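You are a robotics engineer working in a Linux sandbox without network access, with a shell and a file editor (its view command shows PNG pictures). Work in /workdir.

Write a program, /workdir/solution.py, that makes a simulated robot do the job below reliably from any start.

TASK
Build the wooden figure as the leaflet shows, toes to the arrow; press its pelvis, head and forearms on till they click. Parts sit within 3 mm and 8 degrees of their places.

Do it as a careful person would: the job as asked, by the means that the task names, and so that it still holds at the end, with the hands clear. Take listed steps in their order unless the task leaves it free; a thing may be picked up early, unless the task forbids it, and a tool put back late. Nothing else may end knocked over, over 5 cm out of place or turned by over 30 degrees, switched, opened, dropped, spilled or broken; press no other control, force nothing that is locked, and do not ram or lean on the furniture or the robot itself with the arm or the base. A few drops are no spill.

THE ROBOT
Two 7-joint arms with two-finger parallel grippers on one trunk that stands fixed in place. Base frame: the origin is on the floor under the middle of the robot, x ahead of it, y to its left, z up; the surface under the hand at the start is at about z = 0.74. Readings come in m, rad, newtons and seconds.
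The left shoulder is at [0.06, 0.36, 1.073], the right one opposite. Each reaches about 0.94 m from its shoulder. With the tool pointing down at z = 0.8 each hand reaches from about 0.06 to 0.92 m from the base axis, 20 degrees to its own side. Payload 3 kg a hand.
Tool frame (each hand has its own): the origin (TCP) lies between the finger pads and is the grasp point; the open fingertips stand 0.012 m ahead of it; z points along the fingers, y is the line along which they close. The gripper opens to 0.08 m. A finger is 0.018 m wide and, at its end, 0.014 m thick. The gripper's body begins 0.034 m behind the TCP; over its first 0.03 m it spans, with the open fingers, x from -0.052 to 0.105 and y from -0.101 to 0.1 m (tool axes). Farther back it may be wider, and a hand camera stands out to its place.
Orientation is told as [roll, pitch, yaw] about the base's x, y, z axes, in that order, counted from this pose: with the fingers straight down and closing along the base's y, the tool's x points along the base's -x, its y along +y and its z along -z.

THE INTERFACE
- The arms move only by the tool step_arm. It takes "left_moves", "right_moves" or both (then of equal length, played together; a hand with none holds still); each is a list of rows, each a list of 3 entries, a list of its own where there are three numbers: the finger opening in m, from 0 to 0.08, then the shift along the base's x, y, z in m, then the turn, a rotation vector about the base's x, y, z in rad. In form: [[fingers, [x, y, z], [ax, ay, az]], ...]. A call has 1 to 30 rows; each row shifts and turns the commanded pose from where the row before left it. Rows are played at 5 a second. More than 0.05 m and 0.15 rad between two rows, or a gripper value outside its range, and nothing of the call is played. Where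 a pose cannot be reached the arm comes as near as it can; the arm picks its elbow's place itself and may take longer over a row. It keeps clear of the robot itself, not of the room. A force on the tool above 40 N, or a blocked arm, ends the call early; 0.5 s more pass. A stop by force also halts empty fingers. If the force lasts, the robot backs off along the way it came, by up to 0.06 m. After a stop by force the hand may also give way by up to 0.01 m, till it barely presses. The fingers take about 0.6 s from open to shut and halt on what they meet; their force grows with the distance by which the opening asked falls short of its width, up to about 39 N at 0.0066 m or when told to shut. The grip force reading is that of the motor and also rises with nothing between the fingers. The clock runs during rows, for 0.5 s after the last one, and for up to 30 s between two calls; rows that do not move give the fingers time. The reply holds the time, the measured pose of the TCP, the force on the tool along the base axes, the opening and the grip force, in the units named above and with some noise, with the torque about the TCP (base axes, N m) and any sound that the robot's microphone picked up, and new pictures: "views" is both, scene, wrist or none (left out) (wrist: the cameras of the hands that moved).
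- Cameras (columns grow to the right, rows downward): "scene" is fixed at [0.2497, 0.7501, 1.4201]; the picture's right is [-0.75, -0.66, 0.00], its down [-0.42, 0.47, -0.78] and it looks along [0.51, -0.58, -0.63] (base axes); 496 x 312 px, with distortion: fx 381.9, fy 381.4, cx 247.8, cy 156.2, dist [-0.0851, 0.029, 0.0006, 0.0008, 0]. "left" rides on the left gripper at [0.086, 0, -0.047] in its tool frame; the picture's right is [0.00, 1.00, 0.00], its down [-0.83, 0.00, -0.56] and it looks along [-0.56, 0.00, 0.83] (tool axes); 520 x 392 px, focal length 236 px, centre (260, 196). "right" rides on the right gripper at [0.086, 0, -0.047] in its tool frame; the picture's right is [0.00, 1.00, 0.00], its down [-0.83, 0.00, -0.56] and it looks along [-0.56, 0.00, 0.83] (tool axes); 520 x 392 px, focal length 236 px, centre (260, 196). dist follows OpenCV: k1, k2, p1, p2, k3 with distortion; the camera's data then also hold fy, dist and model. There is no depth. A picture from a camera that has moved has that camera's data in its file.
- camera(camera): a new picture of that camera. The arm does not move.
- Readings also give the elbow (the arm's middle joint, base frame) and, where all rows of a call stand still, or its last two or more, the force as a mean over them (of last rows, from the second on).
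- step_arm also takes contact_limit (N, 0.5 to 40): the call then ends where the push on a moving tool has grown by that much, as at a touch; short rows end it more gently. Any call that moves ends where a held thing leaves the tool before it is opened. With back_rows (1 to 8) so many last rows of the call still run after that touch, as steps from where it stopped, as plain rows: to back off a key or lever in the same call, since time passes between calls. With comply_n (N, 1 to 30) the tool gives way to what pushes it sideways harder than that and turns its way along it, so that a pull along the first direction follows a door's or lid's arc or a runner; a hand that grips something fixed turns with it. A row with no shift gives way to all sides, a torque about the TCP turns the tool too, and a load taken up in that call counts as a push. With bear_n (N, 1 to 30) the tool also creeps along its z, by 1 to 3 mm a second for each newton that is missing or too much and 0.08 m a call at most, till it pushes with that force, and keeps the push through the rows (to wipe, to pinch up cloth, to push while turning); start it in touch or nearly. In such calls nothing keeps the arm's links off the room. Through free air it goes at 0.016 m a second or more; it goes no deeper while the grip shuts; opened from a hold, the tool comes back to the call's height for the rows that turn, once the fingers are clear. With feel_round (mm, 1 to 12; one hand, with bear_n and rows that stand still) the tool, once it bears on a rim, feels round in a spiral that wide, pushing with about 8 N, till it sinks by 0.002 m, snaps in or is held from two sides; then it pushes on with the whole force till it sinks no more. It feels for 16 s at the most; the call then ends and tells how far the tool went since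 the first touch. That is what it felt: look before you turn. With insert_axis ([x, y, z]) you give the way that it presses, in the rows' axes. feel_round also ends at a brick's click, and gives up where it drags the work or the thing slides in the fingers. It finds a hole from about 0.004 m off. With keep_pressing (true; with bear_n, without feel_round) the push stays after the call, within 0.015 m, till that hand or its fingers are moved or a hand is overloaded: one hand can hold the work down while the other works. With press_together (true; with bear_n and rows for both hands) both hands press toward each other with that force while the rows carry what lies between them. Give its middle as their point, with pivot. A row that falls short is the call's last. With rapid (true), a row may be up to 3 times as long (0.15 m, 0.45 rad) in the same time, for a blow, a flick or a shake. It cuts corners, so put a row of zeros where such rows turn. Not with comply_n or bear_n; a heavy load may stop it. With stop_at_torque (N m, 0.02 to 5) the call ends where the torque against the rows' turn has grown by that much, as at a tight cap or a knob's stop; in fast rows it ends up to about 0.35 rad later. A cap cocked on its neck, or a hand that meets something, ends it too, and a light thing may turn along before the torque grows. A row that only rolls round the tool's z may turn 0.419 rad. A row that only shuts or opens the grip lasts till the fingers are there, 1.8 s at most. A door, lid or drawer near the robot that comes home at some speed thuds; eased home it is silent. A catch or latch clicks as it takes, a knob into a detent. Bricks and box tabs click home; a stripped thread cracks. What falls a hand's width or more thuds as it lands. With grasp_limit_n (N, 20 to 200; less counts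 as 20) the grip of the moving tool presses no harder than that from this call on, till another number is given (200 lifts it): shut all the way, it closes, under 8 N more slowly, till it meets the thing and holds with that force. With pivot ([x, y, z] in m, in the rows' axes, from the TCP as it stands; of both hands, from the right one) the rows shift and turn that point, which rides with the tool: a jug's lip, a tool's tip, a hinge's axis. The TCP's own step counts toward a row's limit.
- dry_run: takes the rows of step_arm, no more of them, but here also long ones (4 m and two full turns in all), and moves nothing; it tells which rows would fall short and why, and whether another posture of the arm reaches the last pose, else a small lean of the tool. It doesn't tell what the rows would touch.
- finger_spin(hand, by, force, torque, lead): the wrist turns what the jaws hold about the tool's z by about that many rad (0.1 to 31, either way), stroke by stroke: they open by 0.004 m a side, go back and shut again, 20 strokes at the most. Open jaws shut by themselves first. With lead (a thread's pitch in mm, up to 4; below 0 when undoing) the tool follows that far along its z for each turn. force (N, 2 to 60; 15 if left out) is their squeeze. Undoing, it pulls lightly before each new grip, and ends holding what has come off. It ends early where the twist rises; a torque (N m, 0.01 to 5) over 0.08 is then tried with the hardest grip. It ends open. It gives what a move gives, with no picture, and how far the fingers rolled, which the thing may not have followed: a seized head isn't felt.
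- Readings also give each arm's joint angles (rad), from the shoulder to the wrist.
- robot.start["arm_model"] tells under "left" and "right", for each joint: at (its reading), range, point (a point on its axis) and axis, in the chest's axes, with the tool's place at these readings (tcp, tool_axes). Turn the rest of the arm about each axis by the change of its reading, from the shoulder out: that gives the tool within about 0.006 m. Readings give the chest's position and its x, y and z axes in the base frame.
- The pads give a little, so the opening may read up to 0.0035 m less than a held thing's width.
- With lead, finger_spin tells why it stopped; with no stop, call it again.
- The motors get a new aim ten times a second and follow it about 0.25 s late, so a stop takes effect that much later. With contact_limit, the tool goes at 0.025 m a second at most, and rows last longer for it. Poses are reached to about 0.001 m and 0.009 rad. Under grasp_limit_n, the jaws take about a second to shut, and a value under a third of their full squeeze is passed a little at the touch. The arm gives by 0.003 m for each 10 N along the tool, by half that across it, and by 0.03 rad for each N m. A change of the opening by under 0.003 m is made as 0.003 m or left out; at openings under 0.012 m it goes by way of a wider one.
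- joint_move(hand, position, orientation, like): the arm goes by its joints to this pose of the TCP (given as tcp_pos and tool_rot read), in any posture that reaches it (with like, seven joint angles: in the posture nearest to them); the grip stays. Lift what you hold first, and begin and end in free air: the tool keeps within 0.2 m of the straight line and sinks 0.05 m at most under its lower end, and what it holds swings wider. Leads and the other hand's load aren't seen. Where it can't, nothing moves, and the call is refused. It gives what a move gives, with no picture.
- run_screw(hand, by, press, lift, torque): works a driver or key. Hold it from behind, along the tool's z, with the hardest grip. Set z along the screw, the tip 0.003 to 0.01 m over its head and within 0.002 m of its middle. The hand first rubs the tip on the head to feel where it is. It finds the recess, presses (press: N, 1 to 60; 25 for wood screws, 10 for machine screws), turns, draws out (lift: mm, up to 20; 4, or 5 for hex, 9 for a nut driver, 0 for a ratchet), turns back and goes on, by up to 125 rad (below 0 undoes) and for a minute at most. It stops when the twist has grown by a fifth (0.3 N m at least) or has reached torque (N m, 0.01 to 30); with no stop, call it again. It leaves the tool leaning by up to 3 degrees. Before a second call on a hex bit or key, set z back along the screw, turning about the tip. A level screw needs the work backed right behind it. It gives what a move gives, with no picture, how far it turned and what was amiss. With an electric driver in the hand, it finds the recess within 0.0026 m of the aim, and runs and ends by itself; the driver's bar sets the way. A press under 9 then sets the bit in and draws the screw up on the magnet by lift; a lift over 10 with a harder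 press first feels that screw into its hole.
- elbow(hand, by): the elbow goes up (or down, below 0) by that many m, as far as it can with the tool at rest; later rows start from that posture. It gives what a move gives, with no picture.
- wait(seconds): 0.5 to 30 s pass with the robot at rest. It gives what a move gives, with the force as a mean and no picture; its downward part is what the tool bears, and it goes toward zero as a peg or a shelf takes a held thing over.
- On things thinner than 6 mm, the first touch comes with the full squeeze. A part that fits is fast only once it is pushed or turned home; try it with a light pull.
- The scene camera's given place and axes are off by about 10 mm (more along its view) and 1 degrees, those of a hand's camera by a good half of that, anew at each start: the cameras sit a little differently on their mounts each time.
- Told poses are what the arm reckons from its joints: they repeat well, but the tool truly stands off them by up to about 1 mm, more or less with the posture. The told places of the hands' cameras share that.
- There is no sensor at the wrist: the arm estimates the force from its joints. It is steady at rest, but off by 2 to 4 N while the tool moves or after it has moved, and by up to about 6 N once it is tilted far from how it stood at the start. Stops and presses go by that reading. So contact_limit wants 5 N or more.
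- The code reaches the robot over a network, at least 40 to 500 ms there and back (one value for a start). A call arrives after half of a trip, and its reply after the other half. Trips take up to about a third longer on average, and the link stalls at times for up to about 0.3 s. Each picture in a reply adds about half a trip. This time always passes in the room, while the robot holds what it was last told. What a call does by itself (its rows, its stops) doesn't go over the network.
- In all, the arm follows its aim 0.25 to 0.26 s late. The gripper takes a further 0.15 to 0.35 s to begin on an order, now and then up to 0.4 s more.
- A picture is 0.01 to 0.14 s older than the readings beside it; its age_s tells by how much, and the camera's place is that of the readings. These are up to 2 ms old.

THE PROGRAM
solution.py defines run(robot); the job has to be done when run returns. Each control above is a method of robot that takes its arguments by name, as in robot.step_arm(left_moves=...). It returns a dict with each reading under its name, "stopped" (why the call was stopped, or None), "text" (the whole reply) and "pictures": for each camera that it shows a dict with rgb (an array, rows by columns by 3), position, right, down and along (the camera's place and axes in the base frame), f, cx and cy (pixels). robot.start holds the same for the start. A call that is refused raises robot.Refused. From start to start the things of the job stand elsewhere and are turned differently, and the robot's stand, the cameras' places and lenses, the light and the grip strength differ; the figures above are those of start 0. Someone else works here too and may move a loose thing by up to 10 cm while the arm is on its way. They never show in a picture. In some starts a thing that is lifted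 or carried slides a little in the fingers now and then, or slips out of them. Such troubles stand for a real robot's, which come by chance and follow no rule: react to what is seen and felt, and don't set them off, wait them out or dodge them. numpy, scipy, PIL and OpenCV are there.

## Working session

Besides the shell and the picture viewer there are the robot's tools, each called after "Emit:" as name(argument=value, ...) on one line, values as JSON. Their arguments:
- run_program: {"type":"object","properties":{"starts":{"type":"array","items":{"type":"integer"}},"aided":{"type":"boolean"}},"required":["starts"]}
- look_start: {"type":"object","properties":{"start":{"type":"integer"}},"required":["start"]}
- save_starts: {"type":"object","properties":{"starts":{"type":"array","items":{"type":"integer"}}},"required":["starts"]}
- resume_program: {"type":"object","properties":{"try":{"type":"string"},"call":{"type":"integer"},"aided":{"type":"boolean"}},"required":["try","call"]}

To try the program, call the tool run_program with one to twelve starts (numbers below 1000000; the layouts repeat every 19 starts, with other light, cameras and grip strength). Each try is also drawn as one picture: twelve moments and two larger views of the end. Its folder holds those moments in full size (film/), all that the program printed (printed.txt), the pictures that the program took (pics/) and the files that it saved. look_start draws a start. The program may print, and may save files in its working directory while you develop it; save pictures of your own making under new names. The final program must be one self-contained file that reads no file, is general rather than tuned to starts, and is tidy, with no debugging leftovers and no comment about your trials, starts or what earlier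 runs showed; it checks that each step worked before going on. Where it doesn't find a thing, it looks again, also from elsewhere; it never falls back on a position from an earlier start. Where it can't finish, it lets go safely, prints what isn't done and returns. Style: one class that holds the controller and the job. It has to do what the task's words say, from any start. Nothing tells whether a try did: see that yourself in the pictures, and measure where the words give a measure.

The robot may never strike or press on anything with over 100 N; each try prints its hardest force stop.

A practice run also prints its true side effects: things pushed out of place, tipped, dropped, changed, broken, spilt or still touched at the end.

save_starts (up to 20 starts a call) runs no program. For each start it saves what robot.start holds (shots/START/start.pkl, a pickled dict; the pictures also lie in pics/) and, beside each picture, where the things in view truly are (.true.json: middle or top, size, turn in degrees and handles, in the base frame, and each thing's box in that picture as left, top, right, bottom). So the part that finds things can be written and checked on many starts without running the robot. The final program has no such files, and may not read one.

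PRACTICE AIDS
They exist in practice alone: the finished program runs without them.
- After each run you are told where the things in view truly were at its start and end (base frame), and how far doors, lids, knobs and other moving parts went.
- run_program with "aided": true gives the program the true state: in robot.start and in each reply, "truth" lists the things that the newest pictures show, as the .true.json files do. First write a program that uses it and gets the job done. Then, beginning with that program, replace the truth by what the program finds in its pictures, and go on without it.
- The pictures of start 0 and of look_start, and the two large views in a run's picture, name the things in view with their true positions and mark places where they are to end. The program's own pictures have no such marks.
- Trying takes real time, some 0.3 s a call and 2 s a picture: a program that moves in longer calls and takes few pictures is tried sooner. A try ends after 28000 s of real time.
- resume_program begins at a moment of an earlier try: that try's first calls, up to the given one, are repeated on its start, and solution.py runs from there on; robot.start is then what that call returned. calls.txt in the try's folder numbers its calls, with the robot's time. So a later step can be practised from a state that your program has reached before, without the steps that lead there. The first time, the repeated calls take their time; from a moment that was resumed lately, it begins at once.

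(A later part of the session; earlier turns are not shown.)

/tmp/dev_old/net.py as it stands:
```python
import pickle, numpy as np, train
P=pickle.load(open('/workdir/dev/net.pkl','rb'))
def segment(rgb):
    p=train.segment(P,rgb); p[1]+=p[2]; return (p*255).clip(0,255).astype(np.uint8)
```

```bash
cd /workdir/dev; cat job.py
```

```text
from sight import *

HOVER = 0.025
LIFT = 0.045
ROUND = ("shin", "knee", "thigh", "waist", "neck", "head", "upper arm")
CLICKING = ("pelvis", "head", "forearm")
# Where each part is gripped: the point and the width in mm, the line of closing (None: any across the part), a cost.
GRIPS = {
    "base": [((0, 0, 156), 32, X, 0), ((0, 0, 166), 32, X, 1), ((14, 0, 166), 4, Y, 3), ((-14, 0, 166), 4, Y, 3)],
    "foot": [((0, 0, 8), 18, X, 0), ((0, -12.5, 5), 45, Y, 2), ((0, 0, 7.5), 15, Z, 2)],
    "shin": [((0, 0, 43), 20, None, 0), ((0, 0, 30), 19, None, 1), ((0, 0, 29), 58, Z, 3)],
    "knee": [((0, 0, 7), 18, None, 0), ((0, 0, 7), 14, Z, 3)],
    "thigh": [((0, 0, 44), 24, None, 0), ((0, 0, 32), 23, None, 1), ((0, 0, 29), 58, Z, 3)],
    "pelvis": [((0, 0, 15), 52, X, 0), ((0, 0, 15), 29, Y, 1), ((10, 0, 16), 32, Z, 3), ((-10, 0, 16), 32, Z, 3),
               ((0, 0, 112), 6, X, 4), ((0, 0, 112), 6, Y, 4)],
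    "waist": [((0, 0, 8.5), 26, None, 0), ((0, 0, 8.5), 17, Z, 3)],
    "chest": [((0, 0, 41), 32, Y, 0), ((0, 0, 30), 32, Y, 1), ((0, 0, 16), 49, X, 1), ((0, 0, 25), 50, Z, 3),
              *[((side * x, 0, z), width, Y, 3) for side in (1, -1) for x, z, width in ((14, 44, 31), (31, 42, 19), (45, 54, 4.6))]],
    "neck": [((0, 0, 6), 17, None, 0), ((0, 0, 6), 12, Z, 3)],
    "head": [((0, 0, 22), 29, None, 0), ((0, 0, 20.5), 41, Z, 3)],
    "upper arm": [((0, 0, 31), 17, None, 0), ((0, 0, 20), 18, None, 0.2), ((0, 0, 30.5), 61, Z, 3)],
    "forearm": [((0, 0, 55), 8.5, Y, 0), ((0, 0, 28), 12.5, None, 1.5)],
}
# The ways of their own that may point up when parts are put down, with costs; the others stand or lie on any side.
RESTS = {"pelvis": [((0, 1, -0.11), 0), ((0, -1, -0.11), 0)],
         "foot": [(Z, 0), (X, 2), (-X, 2), ((0.85, 0, -0.53), 4), ((-0.85, 0, -0.53), 4)]}


def figure_seats():
    """The parts' places in the leaflet's order: each on a pin of its carrier, with its pose there and the pin's length."""
    seats = {"base": SimpleNamespace(name="base", kind="base", part=None)}

    def add(kind, hand, carrier, at, pin):
        name, side = f"{hand} {kind}".strip(), -HANDS.get(hand, 0)
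        spins = np.radians(np.arange(0, 360, 30) if kind in ROUND else side * np.array([35, 50, 65]) if kind == "foot" else [0, 180])
        seats[name] = SimpleNamespace(name=name, kind=kind, hand=hand, side=side, carrier=seats[carrier], pin=pin / 1000,
                                      at=pose(at[:3, 3] / 1000, at[:3, :3]), spins=spins, spin=0.0, part=None, threaded=False)

    for (kind, z), hand in itertools.product((("foot", 22), ("shin", 37), ("knee", 95), ("thigh", 109)), HANDS):
        add(kind, hand, "base", pose([-14 * HANDS[hand], 0, z]), 184 - z)
    add("pelvis", "", "base", pose([0, 0, 168]), 16)
    for kind, z in (("waist", 32), ("chest", 48.8), ("neck", 100), ("head", 112.5)):
        add(kind, "", "pelvis", pose([0, 0, z]), 127 - z)
    for hand in HANDS:
        add("upper arm", hand, "chest", shoulder(-HANDS[hand]) @ pose([0, 0, 9]), 18.5)
    for hand in HANDS:
        add("forearm", hand, hand + " upper arm", pose([0, 0, 50.8]), 10.2)
    return seats


def home_of(seat):
    return seat.carrier.part.T @ seat.at


def goals_of(seat):
    """The poses in which a part may end on a seat, each with the heights over it at which it may be let go."""
    depths = [seat.pin] if seat.kind in CLICKING else [seat.pin - 0.001, seat.pin - 0.004, 0.07, 0.055, 0.04, 0.03, 0.02]
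    heights = [seat.pin - depth for depth in depths if depth <= min(seat.pin, 0.08)]
    return [SimpleNamespace(T=home_of(seat) @ turn(Z, spin), axis=home_of(seat)[:3, 2], spin=spin, hover=seat.pin + HOVER,
                            heights=heights, cost=0.0, watched=True) for spin in seat.spins]


def facing(place):
    """The base's pose at a place, with its arrow toward the robot."""
    return pose(place) @ turn(Z, -np.pi / 2)


def upright(T):
    return T[2, 2] > 0.999


def behind(places, site, spread):
    """Whether places lie behind a site, as the robot sees it, and no farther than spread to its side."""
    return (places[..., 0] > site[0] - 0.05) & (abs(places[..., 1] - site[1]) < spread)


def table_goal(T, cost):
    heights = [0.0] if abs(T[2, 2]) > 0.9 else [0.0, 0.003, 0.0055]
    return SimpleNamespace(T=T, axis=Z, hover=0.035, heights=heights, cost=cost, watched=False)


class Job(Sight):
    def __init__(self, robot):
        super().__init__(robot)
        self.seats = figure_seats()
        self.seats["base"].part = self.base
        self.site = None
        self.in_doubt, self.searches = False, 0

    # ---- planning ----

    def viewpoints(self, hand, T, opening, points, load=None):
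        """Two tool poses behind T, some way apart, from which to look at what lies before it; or None."""
        poses = np.array([T @ pose([0, aside, -0.06]) for aside in (0, 0.04, -0.04, 0.06, -0.06)])
        free = self.gripper_room(poses, opening, points) > 0.005
        if load:
            tree, skin = load
            free &= [tree.query(apply(T, skin), distance_upper_bound=0.02)[0].min() > 0.008 for T in poses]
        stretch = np.linalg.norm(poses[:, :3, 3] - 0.21 * T[:3, 2] - self.arms[hand]["points"][1], axis=1)
        pairs = [[a, b] for a, b in ((1, 2), (3, 0), (4, 0)) if free[[0, a, b]].all()]
        return list(poses[min(pairs, key=lambda pair: max(*stretch[pair], 0.73))]) if pairs else None

    def grasps(self, part, points):
        """The ways in which the gripper fits round a part where it stands; far ones may be taken with the very fingertips."""
        points, grasps = np.vstack([points, apply(part.T, SHAPES[part.kind].skin)]), []
        outward = min((middle_of(part) - arm["points"][1] for arm in self.arms.values()), key=np.linalg.norm)
        for point, width, line, cost in GRIPS[part.kind]:
            point, width = apply(part.T, np.array(point) / 1000), width / 1000
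            if line is not None:
                lines = [part.T[:3, :3] @ line * side for side in (1, -1)]
            elif abs(part.T[2, 2]) > 0.95:
                lines = [unit(np.cross(part.T[:3, 2], apply(turn(Z, k * np.pi / 6), outward * [1, 1, 0]))) for k in range(12)]
            else:
                lines = [unit(np.cross(part.T[:3, 2], Z)) * side for side in (1, -1)]
            lines = [unit(line * [1, 1, 0.3]) if abs(line[2]) < 0.15 and not part.mounted else line for line in lines if abs(line[2]) < 0.45]
            tilts = [15, 27, 38, 49, 62] + [75, 90] * (part.mounted and part is not self.base)
            for line, tilt in itertools.product(lines, np.radians([0] + tilts + [-tilt for tilt in tilts])):
                T = frame(point, line[2] * line - Z, np.cross(Z, line)) @ turn(Y, tilt)
                for shy in (0, 0.008):
                    grasp = self.fitted(backed(T, shy), point, width, points)
                    if grasp:
                        lean = np.arccos(np.clip(-T[:3, 2] @ part.T[:3, 2], -1, 1)) if part.mounted else abs(tilt)
                        grasp.grip, grasp.cost = inv(grasp.tool) @ part.T, grasp.cost + cost + lean + 50 * shy
                        grasps.append(grasp)
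                        if np.linalg.norm(outward) < 0.89 or T[:3, 2] @ unit(outward) < 0.5:
                            break
        return grasps

    def fitted(self, T, point, width, points):
        """A grasp at tool pose T, raised till the fingertips are off the table, if the pads still meet the point and there is room."""
        for spare in (0.016, 0.008):
            tips = apply(T, np.vstack([block(*box.T) for box in gripper_boxes(width + spare)[:4]]))
            tool = shifted(T, max((self.level(tips) + 0.0012 - tips[:, 2]).max(), 0) * Z)
            x, _, z = apply(inv(tool), point)
            if abs(x) < 0.0065 and z < 0.0102:
                room = self.gripper_room([backed(tool, by) for by in (0, 0.02, 0.045)], width + spare, points).min()
                if room > 0.002:
                    return SimpleNamespace(tool=tool, width=width, opening=width + spare,
                                           cost=30 * np.hypot(x, z) + 60 * (0.016 - spare) + 100 * max(0.006 - room, 0))
        return None

    def placing(self, hand, kind, grip, width, goals, points, tree):
        """The best way for a hand with this grip on a part to bring it to one of the goals, or None."""
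        ways, chains, load = [], [], (tree, apply(grip, SHAPES[kind].skin[::5]))
        for goal in goals:
            final = goal.T @ inv(grip)
            hover = shifted(final, goal.hover * goal.axis)
            if final[2, 2] > 0.45 or self.gripper_room([hover], width + 0.008, points)[0] < 0.006:
                continue
            for height in goal.heights:
                end = shifted(final, height * goal.axis)
                room = self.gripper_room([end, shifted(end, 0.012 * goal.axis), backed(end, 0.03), backed(end, 0.06)], width + 0.008, points).min()
                if room > 0.002:
                    viewpoints = self.viewpoints(hand, hover, width, points, load) if goal.watched else [hover]
                    if viewpoints:
                        ways.append(SimpleNamespace(goal=goal, height=height, hover=hover, viewpoints=viewpoints,
                                                    cost=goal.cost + 0.3 * goal.heights.index(height) + 100 * max(0.007 - room, 0)))
                        chains.append(viewpoints + [hover, end, backed(end, 0.06)])
                    break
        if ways:
            for way, posture, cost in zip(ways, *self.reach(hand, chains, tree)):
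                way.posture, way.cost = posture, way.cost + cost
        return min((way for way in ways if np.isfinite(way.cost)), key=lambda way: way.cost, default=None)

    def reachable(self, hand, grasps, points, tree):
        """Those grasps that a hand can look at, take and go on with, the best first, with viewpoints and posture."""
        shoulder = self.arms[hand]["points"][1]
        ways = [SimpleNamespace(grasp=grasp, hand=hand, viewpoints=self.viewpoints(hand, grasp.tool, OPEN, points))
                for grasp in grasps if np.linalg.norm(backed(grasp.tool, 0.21)[:3, 3] - shoulder) < 0.81]
        ways = [way for way in ways if way.viewpoints]
        if ways:
            for way, posture, cost in zip(ways, *self.reach(hand, [w.viewpoints + [w.grasp.tool, w.grasp.after] for w in ways], tree)):
                way.posture, way.cost = posture, cost + way.grasp.cost - HANDS[hand] * way.grasp.tool[1, 3]
        return sorted((way for way in ways if np.isfinite(way.cost)), key=lambda way: way.cost)

    def plan(self, part, goals, ignored=()):
        """The best hand and grasp to bring a part to one of the goals (with none: to press it where it is), or None."""
        points, around = self.obstacles(part, *ignored), self.obstacles(*ignored)
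        tree, best, grasps = cKDTree(points), None, self.grasps(part, points)
        for grasp in grasps:
            grasp.after = shifted(grasp.tool, -0.008 * part.T[:3, 2] if goals is None else LIFT * Z)
        grasps = [grasp for grasp in grasps if self.gripper_room([grasp.after], grasp.width, points)[0] > 0.001]
        onward = {}
        for way in sorted((way for hand in HANDS for way in self.reachable(hand, grasps, around, tree)), key=lambda way: way.cost):
            if best and way.cost + 0.2 >= best.cost:
                break
            key = (way.hand, *np.round(way.grasp.grip[:3, 2 * (part.kind in ROUND):] * 300).ravel())
            if key not in onward:
                onward[key] = SimpleNamespace(cost=0.0) if goals is None else self.placing(
                    way.hand, part.kind, way.grasp.grip, way.grasp.width, goals, points, tree)
            if onward[key] and (not best or way.cost + onward[key].cost < best.cost):
                best, way.part, way.cost = way, part, way.cost + onward[key].cost
        return best

    def lies_free(self, kind, T, tree):
        """Whether a part at this pose would rest on one level, well on the table and clear of everything."""
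        skin = apply(T, SHAPES[kind].skin[::3])
        return tree.query(skin)[0].min() > 0.008 and np.ptp(self.level(skin)) == 0 and skin[:, 0].min() > self.front + 0.015

    def base_places(self, width, room=0.0):
        """Places for the base beside the boards, up to width from the middle line, with so much room round their middle."""
        places = block(np.arange(self.front + 0.08, 0.76, 0.01), np.arange(-width, width, 0.01), [TABLE])
        free = cKDTree(self.obstacles(self.base)[:, :2]).query(places[:, :2])[0] >= room
        return places[free & (board_distance(self.boards, places) > 0.073)]

    def base_spots(self):
        """Goals for standing the base where nothing lies: where it stood, or as near to that as may be."""
        T, places = self.base.T, self.base_places(0.5, 0.078)
        distance = np.linalg.norm(places - T[:3, 3], axis=1) + (0 if upright(T) else 9 * (np.linalg.norm(places - T[:3, 3], axis=1) < 0.14))
        goals = [table_goal(frame(places[k], Z, T[:3, 0]) @ turn(Z, yaw), 1 + 10 * distance[k] + abs(yaw))
                 for k in distance.argsort()[:150:10] for yaw in (0, 0.8, -0.8)]
        return goals + [table_goal(T, 0.0)] * int(upright(T) and not len(self.unseen))

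    def free_spots(self, part, *shunned):
        """Goals for putting a part down, as it is held if need be, where there is room and away from the shunned places."""
        if part is self.base:
            return self.base_spots()
        places = block(np.arange(max(self.front + 0.04, 0.4), 0.8, 0.015), np.arange(-0.48, 0.48, 0.015), [TABLE])
        places[:, 2], points = self.level(places), self.obstacles(part)
        size = np.linalg.norm(SHAPES[part.kind].skin - SHAPES[part.kind].middle, axis=1).max() if part.kind in ("pelvis", "chest") else 0.02
        low = np.minimum(cKDTree(points[:, :2]).query(places[:, :2])[0], abs(board_distance(self.boards, places)))
        room = cKDTree(points[points[:, 2] > BOARD + 0.0085][:, :2]).query(places[:, :2])[0]
        cost = abs(places[:, 1]) + 0.7 * abs(places[:, 0] - 0.55) + 4 * np.maximum(0.115 - room, 0) + 5 * np.maximum(size + 0.01 - low, 0)
        taken = cKDTree([self.site, *shunned]).query(places)[0] < 0.16
        cost[(low < 0.02) | (room < 0.04) | taken | behind(places, self.site, 0.17)] = np.inf
        rests = [(np.array(upward, float), extra) for upward, extra in RESTS.get(part.kind, [(Z, 0), (Y, 2), (-Y, 2)])]
        if all(upward @ part.T[2, :3] < 0.99 for upward, _ in rests):
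            rests.append((part.T[2, :3], 9))
        rests = [(upward, extra and extra + 3 * (upward @ part.T[2, :3] > 0.99)) for upward, extra in rests]
        goals, tree = [], cKDTree(points)
        while np.isfinite(cost.min()) and len(goals) < 72:
            place, price = places[cost.argmin()], 5 * cost.min()
            poses = [(resting(part.kind, upward, k * np.pi / 4, place), extra)
                     for upward, extra in rests for k in range(8)]
            if part in self.held.values():
< truncated lines 236-384 >
..., contact_limit=15)

    def persist(self, step, *arguments, tries=8):
        """Do a step; after a mishap empty the hands, find what is astray and try another way. Gives what is amiss, if anything."""
        self.shunned = []
        for _ in range(tries):
            try:
                self.empty_hands()
                if self.in_doubt:
                    self.search()
                return step(*arguments)
            except (Stuck, self.robot.Refused, ValueError, cv2.error) as mishap:
                amiss = str(mishap)
                print(f"Mishap: {amiss}.")
                self.shunned += [self.last_goal] if self.last_goal else []
        return amiss

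    # ---- the figure ----

    def crowds(self, part, sites, room=None):
        """Whether a loose part would be under the base at each site, or too near the figure to be gripped."""
        if room is None:
            room = 0.018 if part.kind in ROUND and abs(part.T[2, 2]) > 0.95 else 0.03
        return cKDTree(apply(part.T, SHAPES[part.kind].skin)[:, :2]).query(sites[..., :2])[0] < 0.068 + room

    def shut_off(self, part):
        """Whether the figure, once it has grown as far as this part, would keep both arms from it."""
        poses, seats = {"base": facing(self.site)}, list(self.seats.values())
        seats = seats[:max(k for k, seat in enumerate(seats) if seat.kind == part.kind) + 1]
        for seat in seats[1:]:
            poses[seat.name] = poses[seat.carrier.name] @ seat.at
        points = np.vstack([self.fixtures] + [apply(poses[seat.name], SHAPES[seat.kind].skin) for seat in seats if seat.kind != part.kind])
        grasps = self.grasps(part, points)
        for grasp in grasps:
            grasp.after = shifted(grasp.tool, LIFT * Z)
        return not any(len(self.reachable(hand, grasps, points, cKDTree(points))) > 1 for hand in HANDS)

    def move_base(self, place):
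        """Stand the base at a place with its arrow toward the robot, in two goes if need be; tells whether it stands so."""
        goals = [table_goal(facing(place) @ turn(Z, yaw), 4 * abs(yaw) + 2 * bool(yaw)) for yaw in np.radians(np.arange(-180, 180, 30))]
        for _ in range(4):
            shift, twist = gap(self.base.T, facing(place))
            if np.linalg.norm(shift) < 0.012 and abs(twist[2]) < 0.12:
                return True
            plan = self.plan(self.base, goals) or self.uncover(self.base, goals) and self.plan(self.base, goals)
            if not plan:
                break
            self.pick(plan)
            self.put_down(plan.hand, goals)
        return False

    def remove(self, part):
        """Set a part aside, and first what keeps the gripper from it; tells whether that was possible."""
        return self.set_aside(part) or self.uncover(part, self.free_spots(part)) and self.set_aside(part)

    def make_way(self, part):
        """Move the base aside if it keeps the arms from a good grip on a part."""
        def cost(base_pose):
            stood, self.base.T = self.base.T, base_pose
            plan = self.plan(part, self.free_spots(part))
            self.base.T = stood
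            return plan.grasp.cost if plan else 100

        places, enough = self.base_places(0.5, 0.078), cost(None) + 1.5
        while len(places) and cost(self.base.T) > enough:
            place = places[np.linalg.norm(places - self.site, axis=1).argmin()]
            if cost(facing(place)) < enough:
                self.move_base(place)
            places = places[np.linalg.norm(places - place, axis=1) > 0.035]

    def set_base(self):
        """Clear a site where both hands can work, fetch forward what the figure would shut off, and stand the base there."""
        if self.base.T is None:
            self.lose(self.base, "can't be found")
        if not upright(self.base.T) and self.remove(self.base):
            self.search()
        places = self.base_places(0.15)
        cost = 2 * abs(places[:, 0] - 0.6) + 3 * abs(places[:, 1]) + 0.08 * sum(self.crowds(part, places) for part in self.loose())
        while np.isfinite(cost.min(initial=np.inf)):
            self.site = places[cost.argmin()]
            awkward = [part for part in sorted(self.loose(), key=lambda part: part.T[0, 3])
                       if self.crowds(part, self.site) or behind(middle_of(part), self.site, 0.4) and self.shut_off(part)]
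            for part in [part for part in awkward if not self.set_aside(part, limit=3.0)]:
                self.make_way(part)
                self.remove(part)
            if not any(self.crowds(part, self.site, 0.008) for part in self.loose()) and self.move_base(self.site):
                return
            cost[np.linalg.norm(places - self.site, axis=1) < 0.025] = np.inf
        raise Stuck("the base can't be stood in reach")

    def tool_over(self, hand, seat, height, aside=(0, 0, 0)):
        """The tool pose that holds its part so high over the seat, shifted and turned aside if need be."""
        return home_of(seat) @ pose([*aside[:2], height]) @ turn(Z, seat.spin + aside[2]) @ inv(self.held[hand].grip)

    def over_seat(self, hand, seat):
        """Where the held part's hole is, seen from its seat."""
        return (inv(home_of(seat)) @ self.tool(hand) @ self.held[hand].grip)[:3, 3]

    def sink(self, hand, seat, height, step):
        """Push the held part along its pin down to a height, giving way to the pin; tells whether it got there freely."""
        goal = shifted(self.tool(hand), (height - self.over_seat(hand, seat)[2]) * home_of(seat)[:3, 2])
        return not self.slide(hand, goal, step=step, contact_limit=9, comply_n=2)["stopped"]

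    def thread(self, hand, seat):
        """Slip the held part over the tip of its pin and on as far as the hand may go, feeling for the hole if need be."""
        way, carrier, tip = self.way_to(hand, goals_of(seat)), seat.carrier.part, apply(seat.at, seat.pin * Z)
        part, seat.spin, views = self.held[hand], way.goal.spin, self.views_from(hand, way)
        deepest = max(way.height, 0.003) if seat.kind in CLICKING else way.height
        self.measure_mounted(carrier, views)
        turns = [(0, 0, 1), (0, 0, -1)] * (seat.kind in ("pelvis", "chest"))
        for aside in np.array([(0, 0, 0), (0, 0, 0), *turns, (1, 0, 0), (-1, 0, 0), (0, 1, 0), (0, -1, 0)]) * [0.0015, 0.0015, 0.09]:
            self.check_grip(hand)
            self.way_out[hand] = self.tool_over(hand, seat, way.goal.hover)
            self.measure_mounted(carrier, views + [self.look(hand, self.tool_over(hand, seat, seat.pin + 0.014))], tip)
            self.check_grip(hand)
            self.slide(hand, self.tool_over(hand, seat, seat.pin + 0.003, aside), step=0.005, contact_limit=9)
            if self.sink(hand, seat, seat.pin - 0.007, 0.0008) and deepest < seat.pin - 0.008:
                self.sink(hand, seat, deepest, 0.003)
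            self.look(hand)
            *off, height = self.over_seat(hand, seat)
            if np.hypot(*off) < 0.0035 and height < seat.pin - 0.005:
                return
            self.slide(hand, shifted(self.tool(hand), (seat.pin + 0.014 - height) * home_of(seat)[:3, 2]), step=0.005)
            views = [self.look(hand, T) for T in way.viewpoints]
        raise Stuck(f"the {seat.kind} doesn't go on its pin")

    def press(self, hand, seat, clicks):
        """Press the held part home, harder each time, till so many clicks have been heard in all."""
        rows = [[0.0, list(-0.0006 * home_of(seat)[:3, 2]), [0, 0, 0]]] * 14
        for force in (12, 22, 32):
            yielding = {"comply_n": 2} if seat.kind != "forearm" else {}
            self.call("step_arm", **{hand + "_moves": rows}, contact_limit=force, **yielding)
            if self.clicks >= clicks:
                return

    def assume(self, seat, part):
        seat.part, part.mounted, part.T = part, True, home_of(seat) @ turn(Z, seat.spin)

    def confirm(self, seat, *views, least=0.6):
        """Whether a seat's part is seen on it, in these views or in new ones; if not, it counts as gone astray."""
        part = seat.part
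        if views and self.sits(part, views, least) or self.sits(part, self.views_of(middle_of(part), 2, 0.5), least):
            return True
        seat.part, part.mounted, part.T = None, False, None
        return False

    def mount(self, seat):
        """Put a part on its seat and see that it sits there; one that is found nowhere else may be on it already."""
        astray = [part for part in self.parts if part.kind == seat.kind and part.T is None]
        if seat.part and self.confirm(seat):
            return
        if astray:
            self.assume(seat, astray[0])
            if self.confirm(seat, least=0.4 if seat.threaded else 0.6):
                return
        hand = self.fetch(seat)
        part, clicks = self.held[hand], self.clicks
        self.thread(hand, seat)
        self.assume(seat, part)
        seat.threaded = True
        if seat.kind in CLICKING:
            self.press(hand, seat, clicks + 1)
        if not self.confirm(seat, self.let_go(hand)):
            self.suspect(seat.kind, home_of(seat))
            raise Stuck(f"the {seat.kind} doesn't sit on its pin")

    def fasten(self):
        """Press the clicking parts again, the last one first, till each of them has been heard to take."""
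        seats = [seat for seat in self.seats.values() if seat.kind in CLICKING and seat.part]
        for seat in seats[::-1]:
            plan = self.clicks < len(seats) and self.plan(seat.part, None)
            if plan:
                self.grip(plan)
                self.press(plan.hand, seat, len(seats))
                self.let_go(plan.hand)
        if self.clicks < len(seats):
            raise Stuck("no click was heard")

    def inspect(self):
        """See that the head and the arms are still on, and put back what is not."""
        for seat in self.seats.values():
            if seat.kind in ("head", "upper arm", "forearm"):
                self.mount(seat)
        self.fasten()

    def foot_angle(self, seat):
        """Look at a foot on its rod and tell by how much its toes are turned outward."""
        views = self.views_of(apply(home_of(seat), [0, -0.01, 0.008]), 2, 0.9)
        self.measure_mounted(self.base, views)
        self.find_spin(seat.part, views)
        return (seat.side * gap(home_of(seat), seat.part.T)[1][2] + 1.2) % (2 * np.pi) - 1.2

    def stroke(self, seat, start, end, ignored=()):
        """The best way to turn a foot with a fingertip against its side or, where there is no room, on its instep; or None."""
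        points, side, way = self.obstacles(seat.part, *ignored), seat.side, np.sign(start - end)
        tree, choices = cKDTree(points), []
        for on_top, opening, tilt, flip in itertools.product((False, True), (0.03, 0.06), (0.3, 0.5), (1, -1)):
            reach = opening / 2 + 0.007
            place = [side * reach, -0.022, 0.0101] if on_top else [side * way * (reach + 0.017), -0.028, 0.0025 + 0.009 * np.sin(tilt)]
            touch = backed(frame(place, [0, np.sin(tilt), -np.cos(tilt)], flip * Y), 0.012)
            angles = np.linspace(start, end - 0.35 * way, 4) if on_top else np.linspace(start + 0.2 * way, end, 4)
            arc = [home_of(seat) @ turn(Z, side * angle) @ touch for angle in angles]
            chain = [backed(arc[0], 0.05), *arc, backed(arc[-1], 0.05)]
            room = self.gripper_room(chain, opening, points).min()
            for hand in HANDS if room > 0.002 else ():
                (posture,), (cost,) = self.reach(hand, [chain], tree)
                choices.append((cost + 9 * on_top + 0.5 * self.parked(hand) - 50 * room, hand, posture, chain, opening, on_top))
        return min((choice for choice in choices if np.isfinite(choice[0])), key=lambda choice: choice[0], default=None)

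    def nudge(self, seat, start, end):
        """Turn a foot on its rod from one angle to another."""
        while not (stroke := self.stroke(seat, start, end)):
            if not self.clear_round(self.base, lambda blockers: self.stroke(seat, start, end, blockers)):
                raise Stuck(f"the {seat.name} can't be reached")
        (_, hand, posture, chain, opening, on_top), side, way = stroke, seat.side, np.sign(start - end)
        self.travel(hand, chain[0], posture)
        self.fingers(hand, opening, 1)
        self.way_out[hand] = chain[0]
        if self.slide(hand, backed(chain[1], 0.004 * on_top), step=0.005, contact_limit=9)["stopped"]:
            raise Stuck(f"a finger met something on its way to the {seat.name}")
        self.way_out[hand] = chain[-1]
        self.slide(hand, *[backed(T, -0.0012 * on_top) for T in chain[1:-1]], step=0.004)
        self.slide(hand, shifted(chain[-2], 0.002 * side * way * home_of(seat)[:3, 0] * (not on_top)), chain[-1], step=0.008)
        self.way_out[hand] = None

    def square(self, seat):
        """Turn a foot till its toes point the arrow's way."""
        aim, angle = 0.02, self.foot_angle(seat)
        for _ in range(6):
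            if abs(angle) < 0.06:
                return
            end = max(aim, angle - 1.2) if angle > 0 else 0.0
            self.nudge(seat, angle, end)
            before, angle = angle, self.foot_angle(seat)
            if end == aim and before > 0 and abs(angle) < 0.2:
                aim += 0.01 - angle
        raise Stuck(f"the {seat.name} doesn't turn to the arrow")

    def steps(self):
        """What is to be done, in order: the words for it, the method and its seats, and whether all later steps need it."""
        squaring = [(f"turn the {hand} foot to the arrow", self.square, [self.seats[hand + " foot"]], False) for hand in HANDS]
        steps = [("find the parts", self.explore, [], True), ("stand the base in reach", self.set_base, [], True)]
        for seat in list(self.seats.values())[1:]:
            steps += squaring * (seat.kind == "pelvis") + [(f"put the {seat.name} on", self.mount, [seat], True)]
            steps += [step for step in squaring if step[2][0] is seat]
            steps += [("press the clicking parts home", self.fasten, [], False)] * (seat.kind in CLICKING)
        return steps + squaring + [("see that the figure stands whole", self.inspect, [], False)]

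    def build(self):
        steps, undone = self.steps(), {}
        for k, (words, method, seats, needed) in enumerate(steps):
            undone[words] = self.persist(method, *seats, tries=8 if needed else 3)
            if undone[words] and needed:
                undone.update({later[0]: "not begun" for later in steps[k + 1:]})
                break
        for hand in HANDS:
            self.in_doubt = False
            undone[f"take the {hand} hand away"] = self.persist(self.park, hand, tries=3)
        for hand in HANDS:
            if self.held[hand]:
                self.lower(hand)
        print("\n".join(f"Not done: {words} ({amiss})." for words, amiss in undone.items() if amiss) or "The figure is built.")
```

```bash
cd /workdir/dev; sed -n 232,390p job.py
```

```text
            place, price = places[cost.argmin()], 5 * cost.min()
            poses = [(resting(part.kind, upward, k * np.pi / 4, place), extra)
                     for upward, extra in rests for k in range(8)]
            if part in self.held.values():
                depth = max(apply(part.grip, SHAPES[part.kind].skin)[:, 2].max(), 0.014)
                poses += [(frame(place + depth * Z, -Z, turn(Z, k * np.pi / 2)[:3, 0]) @ part.grip, 14) for k in range(4)]
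            goals += [table_goal(T, price + extra) for T, extra in poses if self.lies_free(part.kind, T, tree)]
            cost[np.linalg.norm(places - place, axis=1) < 0.07] = np.inf
        return goals

    # ---- handling ----

    def views_from(self, hand, way):
        """Two pictures, from the viewpoints of a grasp or a placing."""
        self.travel(hand, way.viewpoints[0], way.posture)
        return [self.look(hand), self.look(hand, way.viewpoints[1])]

    def grip(self, plan):
        """Look at the part closely and grip it as planned."""
        hand, part, grasp = plan.hand, plan.part, plan.grasp
        self.opening[hand] = OPEN
        views = self.views_from(hand, plan)
        if part.mounted:
            self.measure_mounted(part, views)
        else:
            self.recognise(part, views)
        near = [g for g in self.grasps(part, self.obstacles(part)) if g.width == grasp.width
                and np.linalg.norm(gap(g.tool, grasp.tool)[1]) < 0.25 and np.linalg.norm(gap(g.tool, grasp.tool)[0]) < 0.025]
        near = [g for g in near if settle(self.arms[hand], g.tool[None], self.joints(hand)[None], 12, margin=0.08, pull=0.0)[1][0]]
        if not near:
            raise Stuck(f"the {part.kind} lies otherwise than it seemed")
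        grasp = min(near, key=lambda g: np.linalg.norm(g.grip[:3, 3] - grasp.grip[:3, 3]))
        self.opening[hand], self.way_out[hand] = grasp.opening, backed(grasp.tool, 0.06)
        self.slide(hand, backed(grasp.tool, 0.06), backed(grasp.tool, 0.04))
        if self.slide(hand, grasp.tool, step=0.005, contact_limit=10)["stopped"]:
            raise Stuck(f"the fingers met something on their way to the {part.kind}")
        self.fingers(hand, 0.0, 1)
        if not -0.005 < self.width(hand) - grasp.width < 0.003:
            self.fingers(hand, grasp.opening)
            raise Stuck(f"the fingers didn't close on the {part.kind}")
        part.grip = shifted(grasp.grip, (inv(self.tool(hand)) @ grasp.tool)[:3, 3] * [1, 0, 1])
        part.width, part.taken, part.doubts, self.held[hand] = grasp.width, part.grip, 0, part

    def pick(self, plan):
        """Grip a part, lift it off and see how it sits in the fingers."""
        hand = plan.hand
        self.grip(plan)
        self.way_out[hand] = shifted(self.tool(hand), LIFT * Z)
        self.look(hand, self.way_out[hand], step=0.008, settling=True)
        if plan.part.doubts:
            self.look(hand, shifted(self.tool(hand), 0.02 * Z), settling=True)
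        self.way_out[hand] = None
        self.check_grip(hand)

    def way_to(self, hand, goals):
        part, points = self.held[hand], self.obstacles()
        way = self.placing(hand, part.kind, part.grip, part.width, goals, points, cKDTree(points))
        if way is None:
            raise Stuck(f"the {part.kind} can't be brought to its place in this grip")
        return way

    def let_go(self, hand):
        """Open the fingers and draw back; gives a picture from there."""
        part, self.held[hand] = self.held[hand], None
        self.way_out[hand] = backed(self.tool(hand), 0.06)
        self.fingers(hand, part.width + 0.008, 4)
        view = self.look(hand, self.way_out[hand], step=0.01)
        self.way_out[hand] = None
        return view

    def put_down(self, hand, goals):
        """Lower the held part on one of the goals; one whose hold is unclear is left where it first touches."""
        part, way = self.held[hand], self.way_to(hand, goals)
        self.travel(hand, way.hover, way.posture)
        self.look(hand)
        rest = shifted(way.goal.T @ inv(part.grip), way.height * Z)
        self.way_out[hand] = shifted(rest, way.goal.hover * Z)
        if not self.slide(hand, self.way_out[hand], shifted(rest, 0.005 * Z), step=0.005, contact_limit=8)["stopped"]:
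            self.slide(hand, shifted(rest, -0.0005 * Z), step=0.0012, contact_limit=6)
        elif not part.doubts:
            self.suspect(part.kind, way.goal.T)
            raise Stuck(f"something is in the way under the {part.kind}")
        self.look(hand)
        part.T = way.goal.T
        view = self.let_go(hand)
        part.T, share, _ = fit(part.kind, part.T, [view], self.bodies(part), *leeway(part.T))
        if share < 0.5:
            self.lose(part, "didn't stay where it was put")

    def set_aside(self, part, *shunned, limit=np.inf):
        """Move a part to a free spot, if a hand can do so with a grasp that costs less than the limit."""
        plan = self.plan(part, self.free_spots(part, *shunned))
        if not plan or plan.grasp.cost > limit:
            return False
        self.pick(plan)
        self.put_down(plan.hand, self.free_spots(part, *shunned))
        return True

    def clear_round(self, part, works):
        """Move away those loose parts near this one without which something works; tells whether any was moved."""
        place = middle_of(part)
        blockers = sorted(self.loose(part), key=lambda p: np.linalg.norm(middle_of(p) - place))[:6]
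        if not works(blockers):
            return False
        if any(works([blocker]) and self.set_aside(blocker, place) for blocker in blockers):
            return True
        for spared in blockers[::-1]:
            fewer = [blocker for blocker in blockers if blocker is not spared]
            blockers = fewer if works(fewer) else blockers
        return any([self.set_aside(blocker, place) for blocker in blockers])

    def uncover(self, part, goals):
        return self.clear_round(part, lambda blockers: self.plan(part, goals, blockers))

    def fetch(self, seat):
        """Take a part into a hand in such a way that it can go on the seat; gives the hand."""
        for _ in range(4):
            parts = [part for part in self.loose() if part.kind == seat.kind]
            plans = [plan for plan in (self.plan(part, goals_of(seat)) for part in parts) if plan]
            if plans:
                plan = min(plans, key=lambda plan: plan.cost)
                self.pick(plan)
                return plan.hand
            if not any(self.set_aside(part) or self.uncover(part, self.free_spots(part)) for part in parts):
                break
        self.in_doubt = True
        raise Stuck(f"no {seat.kind} can be taken")

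    def empty_hands(self):
        """Draw the hands out of tight places and put down what they hold."""
        for hand, part in self.held.items():
            if part:
                self.fingers(hand, 0.0, 1)
                gone = not self.holds(hand)
                if gone or part.mounted and part is not self.base:
                    self.held[hand] = None
                    self.fingers(hand, part.width + 0.008, 4)
                if gone:
                    part.T, self.in_doubt = part.T if part.mounted else None, True
            if self.way_out[hand] is not None:
                self.slide(hand, self.way_out[hand], step=0.005, contact_limit=20)
                self.way_out[hand] = None
        for hand, part in self.held.items():
            if part:
                self.put_down(hand, self.free_spots(part))

    def lower(self, hand):
        """Get rid of a part that can't be brought anywhere: straight down till it touches, open, and up again."""
        high = self.tool(hand)
        self.slide(hand, shifted(high, (TABLE + 0.012 - high[2, 3]) * Z), contact_limit=8)
        self.fingers(hand, self.held[hand].width + 0.012, 4)
        self.held[hand] = None
        self.slide(hand, high, contact_limit=15)

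    def persist(self, step, *arguments, tries=8):
        """Do a step; after a mishap empty the hands, find what is astray and try another way. Gives what is amiss, if anything."""
        self.shunned = []
        for _ in range(tries):
            try:
```

```bash
cd /workdir/dev; cat sight.py
```

```text
from find import *
from net import segment

# Views of the table's left half: where the camera is, the spot that it looks at, and the way that the fingers point.
SURVEY = [((0.40, 0.38, 1.07), (0.58, 0.38), (1, 0)), ((0.36, 0.12, 1.07), (0.50, 0.12), (1, 0.3)),
          ((0.58, 0.04, 1.12), (0.60, 0.28), (0.4, 1)), ((0.58, 0.12, 1.13), (0.74, 0.06), (1, -0.4)),
          ((0.70, 0.20, 1.11), (0.84, 0.10), (1, -0.8)), ((0.66, 0.34, 1.11), (0.79, 0.36), (1, 0.1)),
          ((0.56, 0.44, 1.10), (0.62, 0.24), (0.2, -1)), ((0.56, 0.28, 1.12), (0.52, 0.30), (1, 0.2))]
BALLS = ("knee", "waist", "head")


def middle_of(part):
    return apply(part.T, SHAPES[part.kind].middle)


class Sight(Motion):
    # ---- seeing ----

    def bodies(self, *ignored):
        """The pieces and poses of all known parts, standing or held."""
        held = [(part, self.tool(hand) @ part.grip) for hand, part in self.held.items() if part and part not in ignored]
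        return [(SHAPES[part.kind].pieces, T) for part, T in [(part, part.T) for part in self.standing(*ignored)] + held]

    def loose(self, *ignored):
        return [part for part in self.standing(*ignored) if not part.mounted]

    def look(self, hand, *goals, step=0.015, settling=False):
        """Take a picture, after a short move if there is a goal; what the hand holds is measured in it."""
        if goals:
            reply = self.slide(hand, *goals, step=step, views="wrist")
        else:
            reply = self.fingers(hand, self.opening[hand], 1, views="wrist")
        if reply["stopped"]:
            raise Stuck("the hand was stopped on its way")
        picture = reply["pictures"][hand]
        rgb = (picture["rgb"] * self.gains[hand]).round().clip(0, 255).astype(np.uint8)
        view = SimpleNamespace(rgb=rgb, maps=segment(rgb), told=told_camera(picture), f=picture["f"],
                               centre=np.array([picture["cx"], picture["cy"]]) - 0.5, tool=self.tool(hand))
        view.T = nudged(view.told, self.mount_error[hand])
        view.hand = [(finger_pieces(self.width(hand)), view.tool)]
        part = self.held[hand]
        if part:
            self.measure_grip(hand, view, settling)
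            view.hand.append((SHAPES[part.kind].pieces, view.tool @ part.grip))
        view.clear = clear_mask(view)
        return view

    def holds(self, hand):
        return self.width(hand) > 0.45 * self.held[hand].width

    def measure_grip(self, hand, view, settling):
        """Find how the held part sits: it settles along the fingers as they shut, and may slide down or pivot later."""
        part = self.held[hand]
        if not self.holds(hand):
            raise Stuck(f"the {part.kind} has slipped out")
        others, down = self.bodies(part), unit(-view.tool[2, :3] * [1, 0, 1])
        axes = frame([0, 0, 0], Z if settling else down, Y)[:3, :3]
        slack = [0.0004, 0.0003, 0.0015] if settling else [0.0002, 0.0001, 0.0004]
        roll = 0.03 if part.kind == "pelvis" else 0.004
        T, share, count = fit(part.kind, part.grip, [view], others, slack, [0.01, roll, roll], axes, 0.003, riding=True)
        if share < 0.75:
            shifts = [0 * Z, *(0.004 * np.vstack([X, -X, Z, -Z])), *np.outer([0.006, 0.012, 0.019, 0.027], down)]
            starts = [shifted(turn(Y, pivot) @ part.grip, shift) for shift in shifts for pivot in (0, 0.25, -0.25)]
            starts += [turn(axis, 0.5) @ part.grip for axis in (X, -X, Y, -Y) if part.kind in BALLS]
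            roll = 0.15 if part.kind in BALLS + ("pelvis",) else 0.015
            slid = max((fit(part.kind, start, [view], others, [0.002, 0.001, 0.004], [0.15, roll, roll], axes, 0.005, riding=True)
                        for start in starts), key=lambda result: result[1] ** 2 * result[2])
            if slid[1] > share + 0.12:
                T, share, count = slid
        part.grip, part.doubts = (T, 0) if share > 0.45 else (part.grip, part.doubts + 1)

    def check_grip(self, hand):
        part = self.held[hand]
        if part.doubts > 1:
            raise Stuck(f"the {part.kind} doesn't sit in the fingers as it should")
        if np.linalg.norm((inv(part.grip) - inv(part.taken))[:3, 3]) > 0.009:
            raise Stuck(f"the {part.kind} has slid too far in the fingers")

    def overview(self, hand):
        """Views of the table's half on a hand's side; with each search they lie farther from the usual places."""
        views, mirror = [], np.array([1, HANDS[hand], 1])
        for eye, at, heading in SURVEY:
            stray = self.random.uniform(-1, 1, 3) * (0.008 + 0.015 * min(self.searches, 3))
            for aside in ((0, 0, 0), (-0.04, 0, 0.07), (-0.08, 0.03, 0.14)):
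                goal = aimed((np.add(eye, aside) + stray) * mirror, (np.append(at, TABLE) + 2 * stray * [1, 1, 0]) * mirror,
                             np.append(heading, 0) * mirror)
                if self.gripper_room([goal], OPEN, self.obstacles())[0] > 0.025:
                    try:
                        self.travel(hand, goal)
                    except Stuck:
                        continue
                    self.opening[hand] = OPEN
                    views.append(self.look(hand))
                    break
        return views

    def explore(self):
        """Calibrate the hands' cameras and map the table."""
        views = []
        for hand in HANDS:
            self.gains[hand] = white_balance(self.robot.start["pictures"][hand]["rgb"])
            seen = self.overview(hand)
            self.mount_error[hand], misfit = calibrate(seen)
            if misfit > 0.001:
                seen += self.overview(hand)
                self.mount_error[hand], misfit = calibrate(seen)
            views += seen
        self.map_table(views)
        self.in_doubt = any(part.T is None for part in self.parts)

    def map_table(self, views):
        (self.front, self.back, self.end), self.boards, easel = find_scenery(views)
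        self.take_stock(views)
        taken = cKDTree(self.obstacles()[len(self.fixtures):, :2])
        pegs = [peg for peg in find_pegs(views, self.boards) if taken.query(peg[:2])[0] > 0.004]
        pegs += [part.T[:3, 3] for part in self.loose() if part.T[2, 2] > 0.99 and board_distance(self.boards, part.T[:3, 3]) < 0]
        self.fixtures = np.vstack([easel] + [block([x - 0.001, x + 0.001], [y - 0.001, y + 0.001], BOARD + np.array([0.003, 0.008]))
                                             for x, y, _ in pegs])

    def take_stock(self, views):
        """Find the figure and all loose parts anew."""
        T = find_base(views, [(SHAPES[part.kind].pieces, inv(self.base.T) @ part.T) for part in self.parts[1:] if part.mounted])
        if T is not None:
            if self.base.T is not None:
                self.move_figure(T @ inv(self.base.T))
            self.base.T = T
        loose = [part for part in self.parts if not part.mounted]
        for part in loose:
            part.T = None
        rods = [part.T @ pose([x, 0, 0]) for part in self.standing() if part is self.base for x in (0.014, -0.014)]
        known = self.bodies() + [(ROD_ROOM, rod) for rod in rods]
        for kind, T in find_parts(views, [part.kind for part in loose], self.level, (self.front, self.end), (self.back, 0.7), known):
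            if all(np.linalg.norm((T - rod)[:2, 3]) > 0.006 for rod in rods):
                next(part for part in loose if part.kind == kind and part.T is None).T = T

    def search(self):
        """Look over the whole table again."""
        self.take_stock([view for hand in HANDS for view in self.overview(hand)])
        self.in_doubt, self.unseen = False, self.unseen[:0]
        self.searches = self.searches + 1 if any(part.T is None for part in self.parts) else 0

    def views_of(self, point, count, elevation):
        """Pictures of a point on the figure from so many sides."""
        points, views = self.obstacles(), []
        tree, options = cKDTree(points), []
        for azimuth, rise in itertools.product(np.radians(np.arange(90, 271, 22.5)), (elevation, elevation + 0.3)):
            toward = np.array([np.cos(azimuth) * np.cos(rise), np.sin(azimuth) * np.cos(rise), np.sin(rise)])
            for sense in (1, -1):
                T = aimed(point + 0.19 * toward, point, sense * toward * [1, 1, 0])
                if self.gripper_room([T], OPEN, points)[0] > 0.012:
                    options.append((toward, T, abs(azimuth - np.pi) + rise))
        choices = [[cost + extra + 0.5 * self.parked(hand), hand, toward, T, posture] for hand in HANDS if options
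                   for (toward, T, extra), posture, cost in zip(options, *self.reach(hand, [[o[1]] for o in options], tree))]
        while len(views) < count:
            cost, hand, toward, T, posture = min(choices, key=lambda choice: choice[0], default=[np.inf] * 5)
            if not np.isfinite(cost):
                raise Stuck("there is no place to look from")
            self.travel(hand, T, posture)
            views.append(self.look(hand))
            choices = [choice for choice in choices if choice[1] == hand and choice[2] @ toward < 0.88]
        return views

    def move_figure(self, change):
        for part in self.parts:
            if part.mounted:
                part.T = change @ part.T

    def lose(self, part, why):
        """Give up what was believed about a part's place."""
        self.in_doubt = True
        if not part.mounted:
            part.T = None
        raise Stuck(f"the {part.kind} {why}")

    def suspect(self, kind, T):
        """Keep clear of the room that a part would take at this pose, till the table has been looked over."""
        self.unseen, self.in_doubt = np.vstack([self.unseen, apply(T, SHAPES[kind].skin)]), True

    def recognise(self, part, views):
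        """Measure a loose part in close views; it may turn out to be of another kind, or to be gone."""
        others, kind = self.bodies(part), part.kind
        rivals = [p for p in self.parts if not p.mounted and p not in self.held.values()
                  and 0.55 < SHAPES[p.kind].volume / SHAPES[kind].volume < 1.8]
        found = identify(views, apply(part.T, SHAPES[kind].skin), {p.kind for p in rivals}, self.level, others, [(kind, part.T)])
        best = max(found, key=lambda k: found[k][0] * (1.03 if k == kind else 1), default=None)
        if best is not None:
            T, share, _ = fit(best, found[best][1], views, others, *leeway(found[best][1]), search=0.002)
        if best is None or share < 0.55:
            self.lose(part, "is not where it was")
        part.T = T
        if best != kind:
            next(p for p in rivals if p.kind == best).kind, part.kind = kind, best
            raise Stuck(f"what looked like the {kind} is the {best}")

    def measure_mounted(self, part, views, tip=None):
        """Measure the base or a mounted part in close views, most of all round a pin's tip (a point of the part)."""
        others = self.bodies(part, *self.held.values())
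        turn_slack = [0.002, 0.002, 0.05] if part is self.base else [0.01, 0.01, 0.06]
        T, share, count = fit(part.kind, part.T, views, others, [0.003, 0.003, 0.001], turn_slack, search=0.006)
        if share < 0.5 or count < 20:
            self.lose(part, "of the figure is not where it was")
        if tip is not None:
            T = fit(part.kind, T, views, others, 0.0005, 1e-4, search=0.0015, near=tip)[0]
        spin = turn(Z, gap(part.T, T)[1][2] * (part is self.base))
        self.move_figure(pose(apply(T, SHAPES[part.kind].middle) * [1, 1, 0]) @ spin @ pose(-middle_of(part) * [1, 1, 0]))
        part.T = T

    def find_spin(self, foot, views):
        """Find how a foot is turned on its rod."""
        gain = judge(views, apply(foot.T, 0.008 * Z), 0.05, 0.0015, self.bodies(foot))
        T = max((foot.T @ turn(Z, angle) for angle in np.arange(0, 2 * np.pi, 0.12)), key=lambda T: gain("foot", T))
        fitted = fit("foot", T, views, self.bodies(foot), 0.0007, [0.003, 0.003, 0.1], search=0.003)[0]
        foot.T = T @ turn(Z, gap(T, fitted)[1][2])

    def sits(self, part, views, least):
        """Whether views show so great a share of a mounted part's outline where it should be."""
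        if part.kind == "foot":
            self.find_spin(part, views)
        axes = part.T[:3, :3]
        T, share, count = fit(part.kind, part.T, views, self.bodies(part), [0.0015, 0.0015, 0.002], [0.015, 0.015, 0.3], axes, 0.004)
        return share > least and count > 12 and np.linalg.norm(gap(part.T, T)[0]) < 0.004
```

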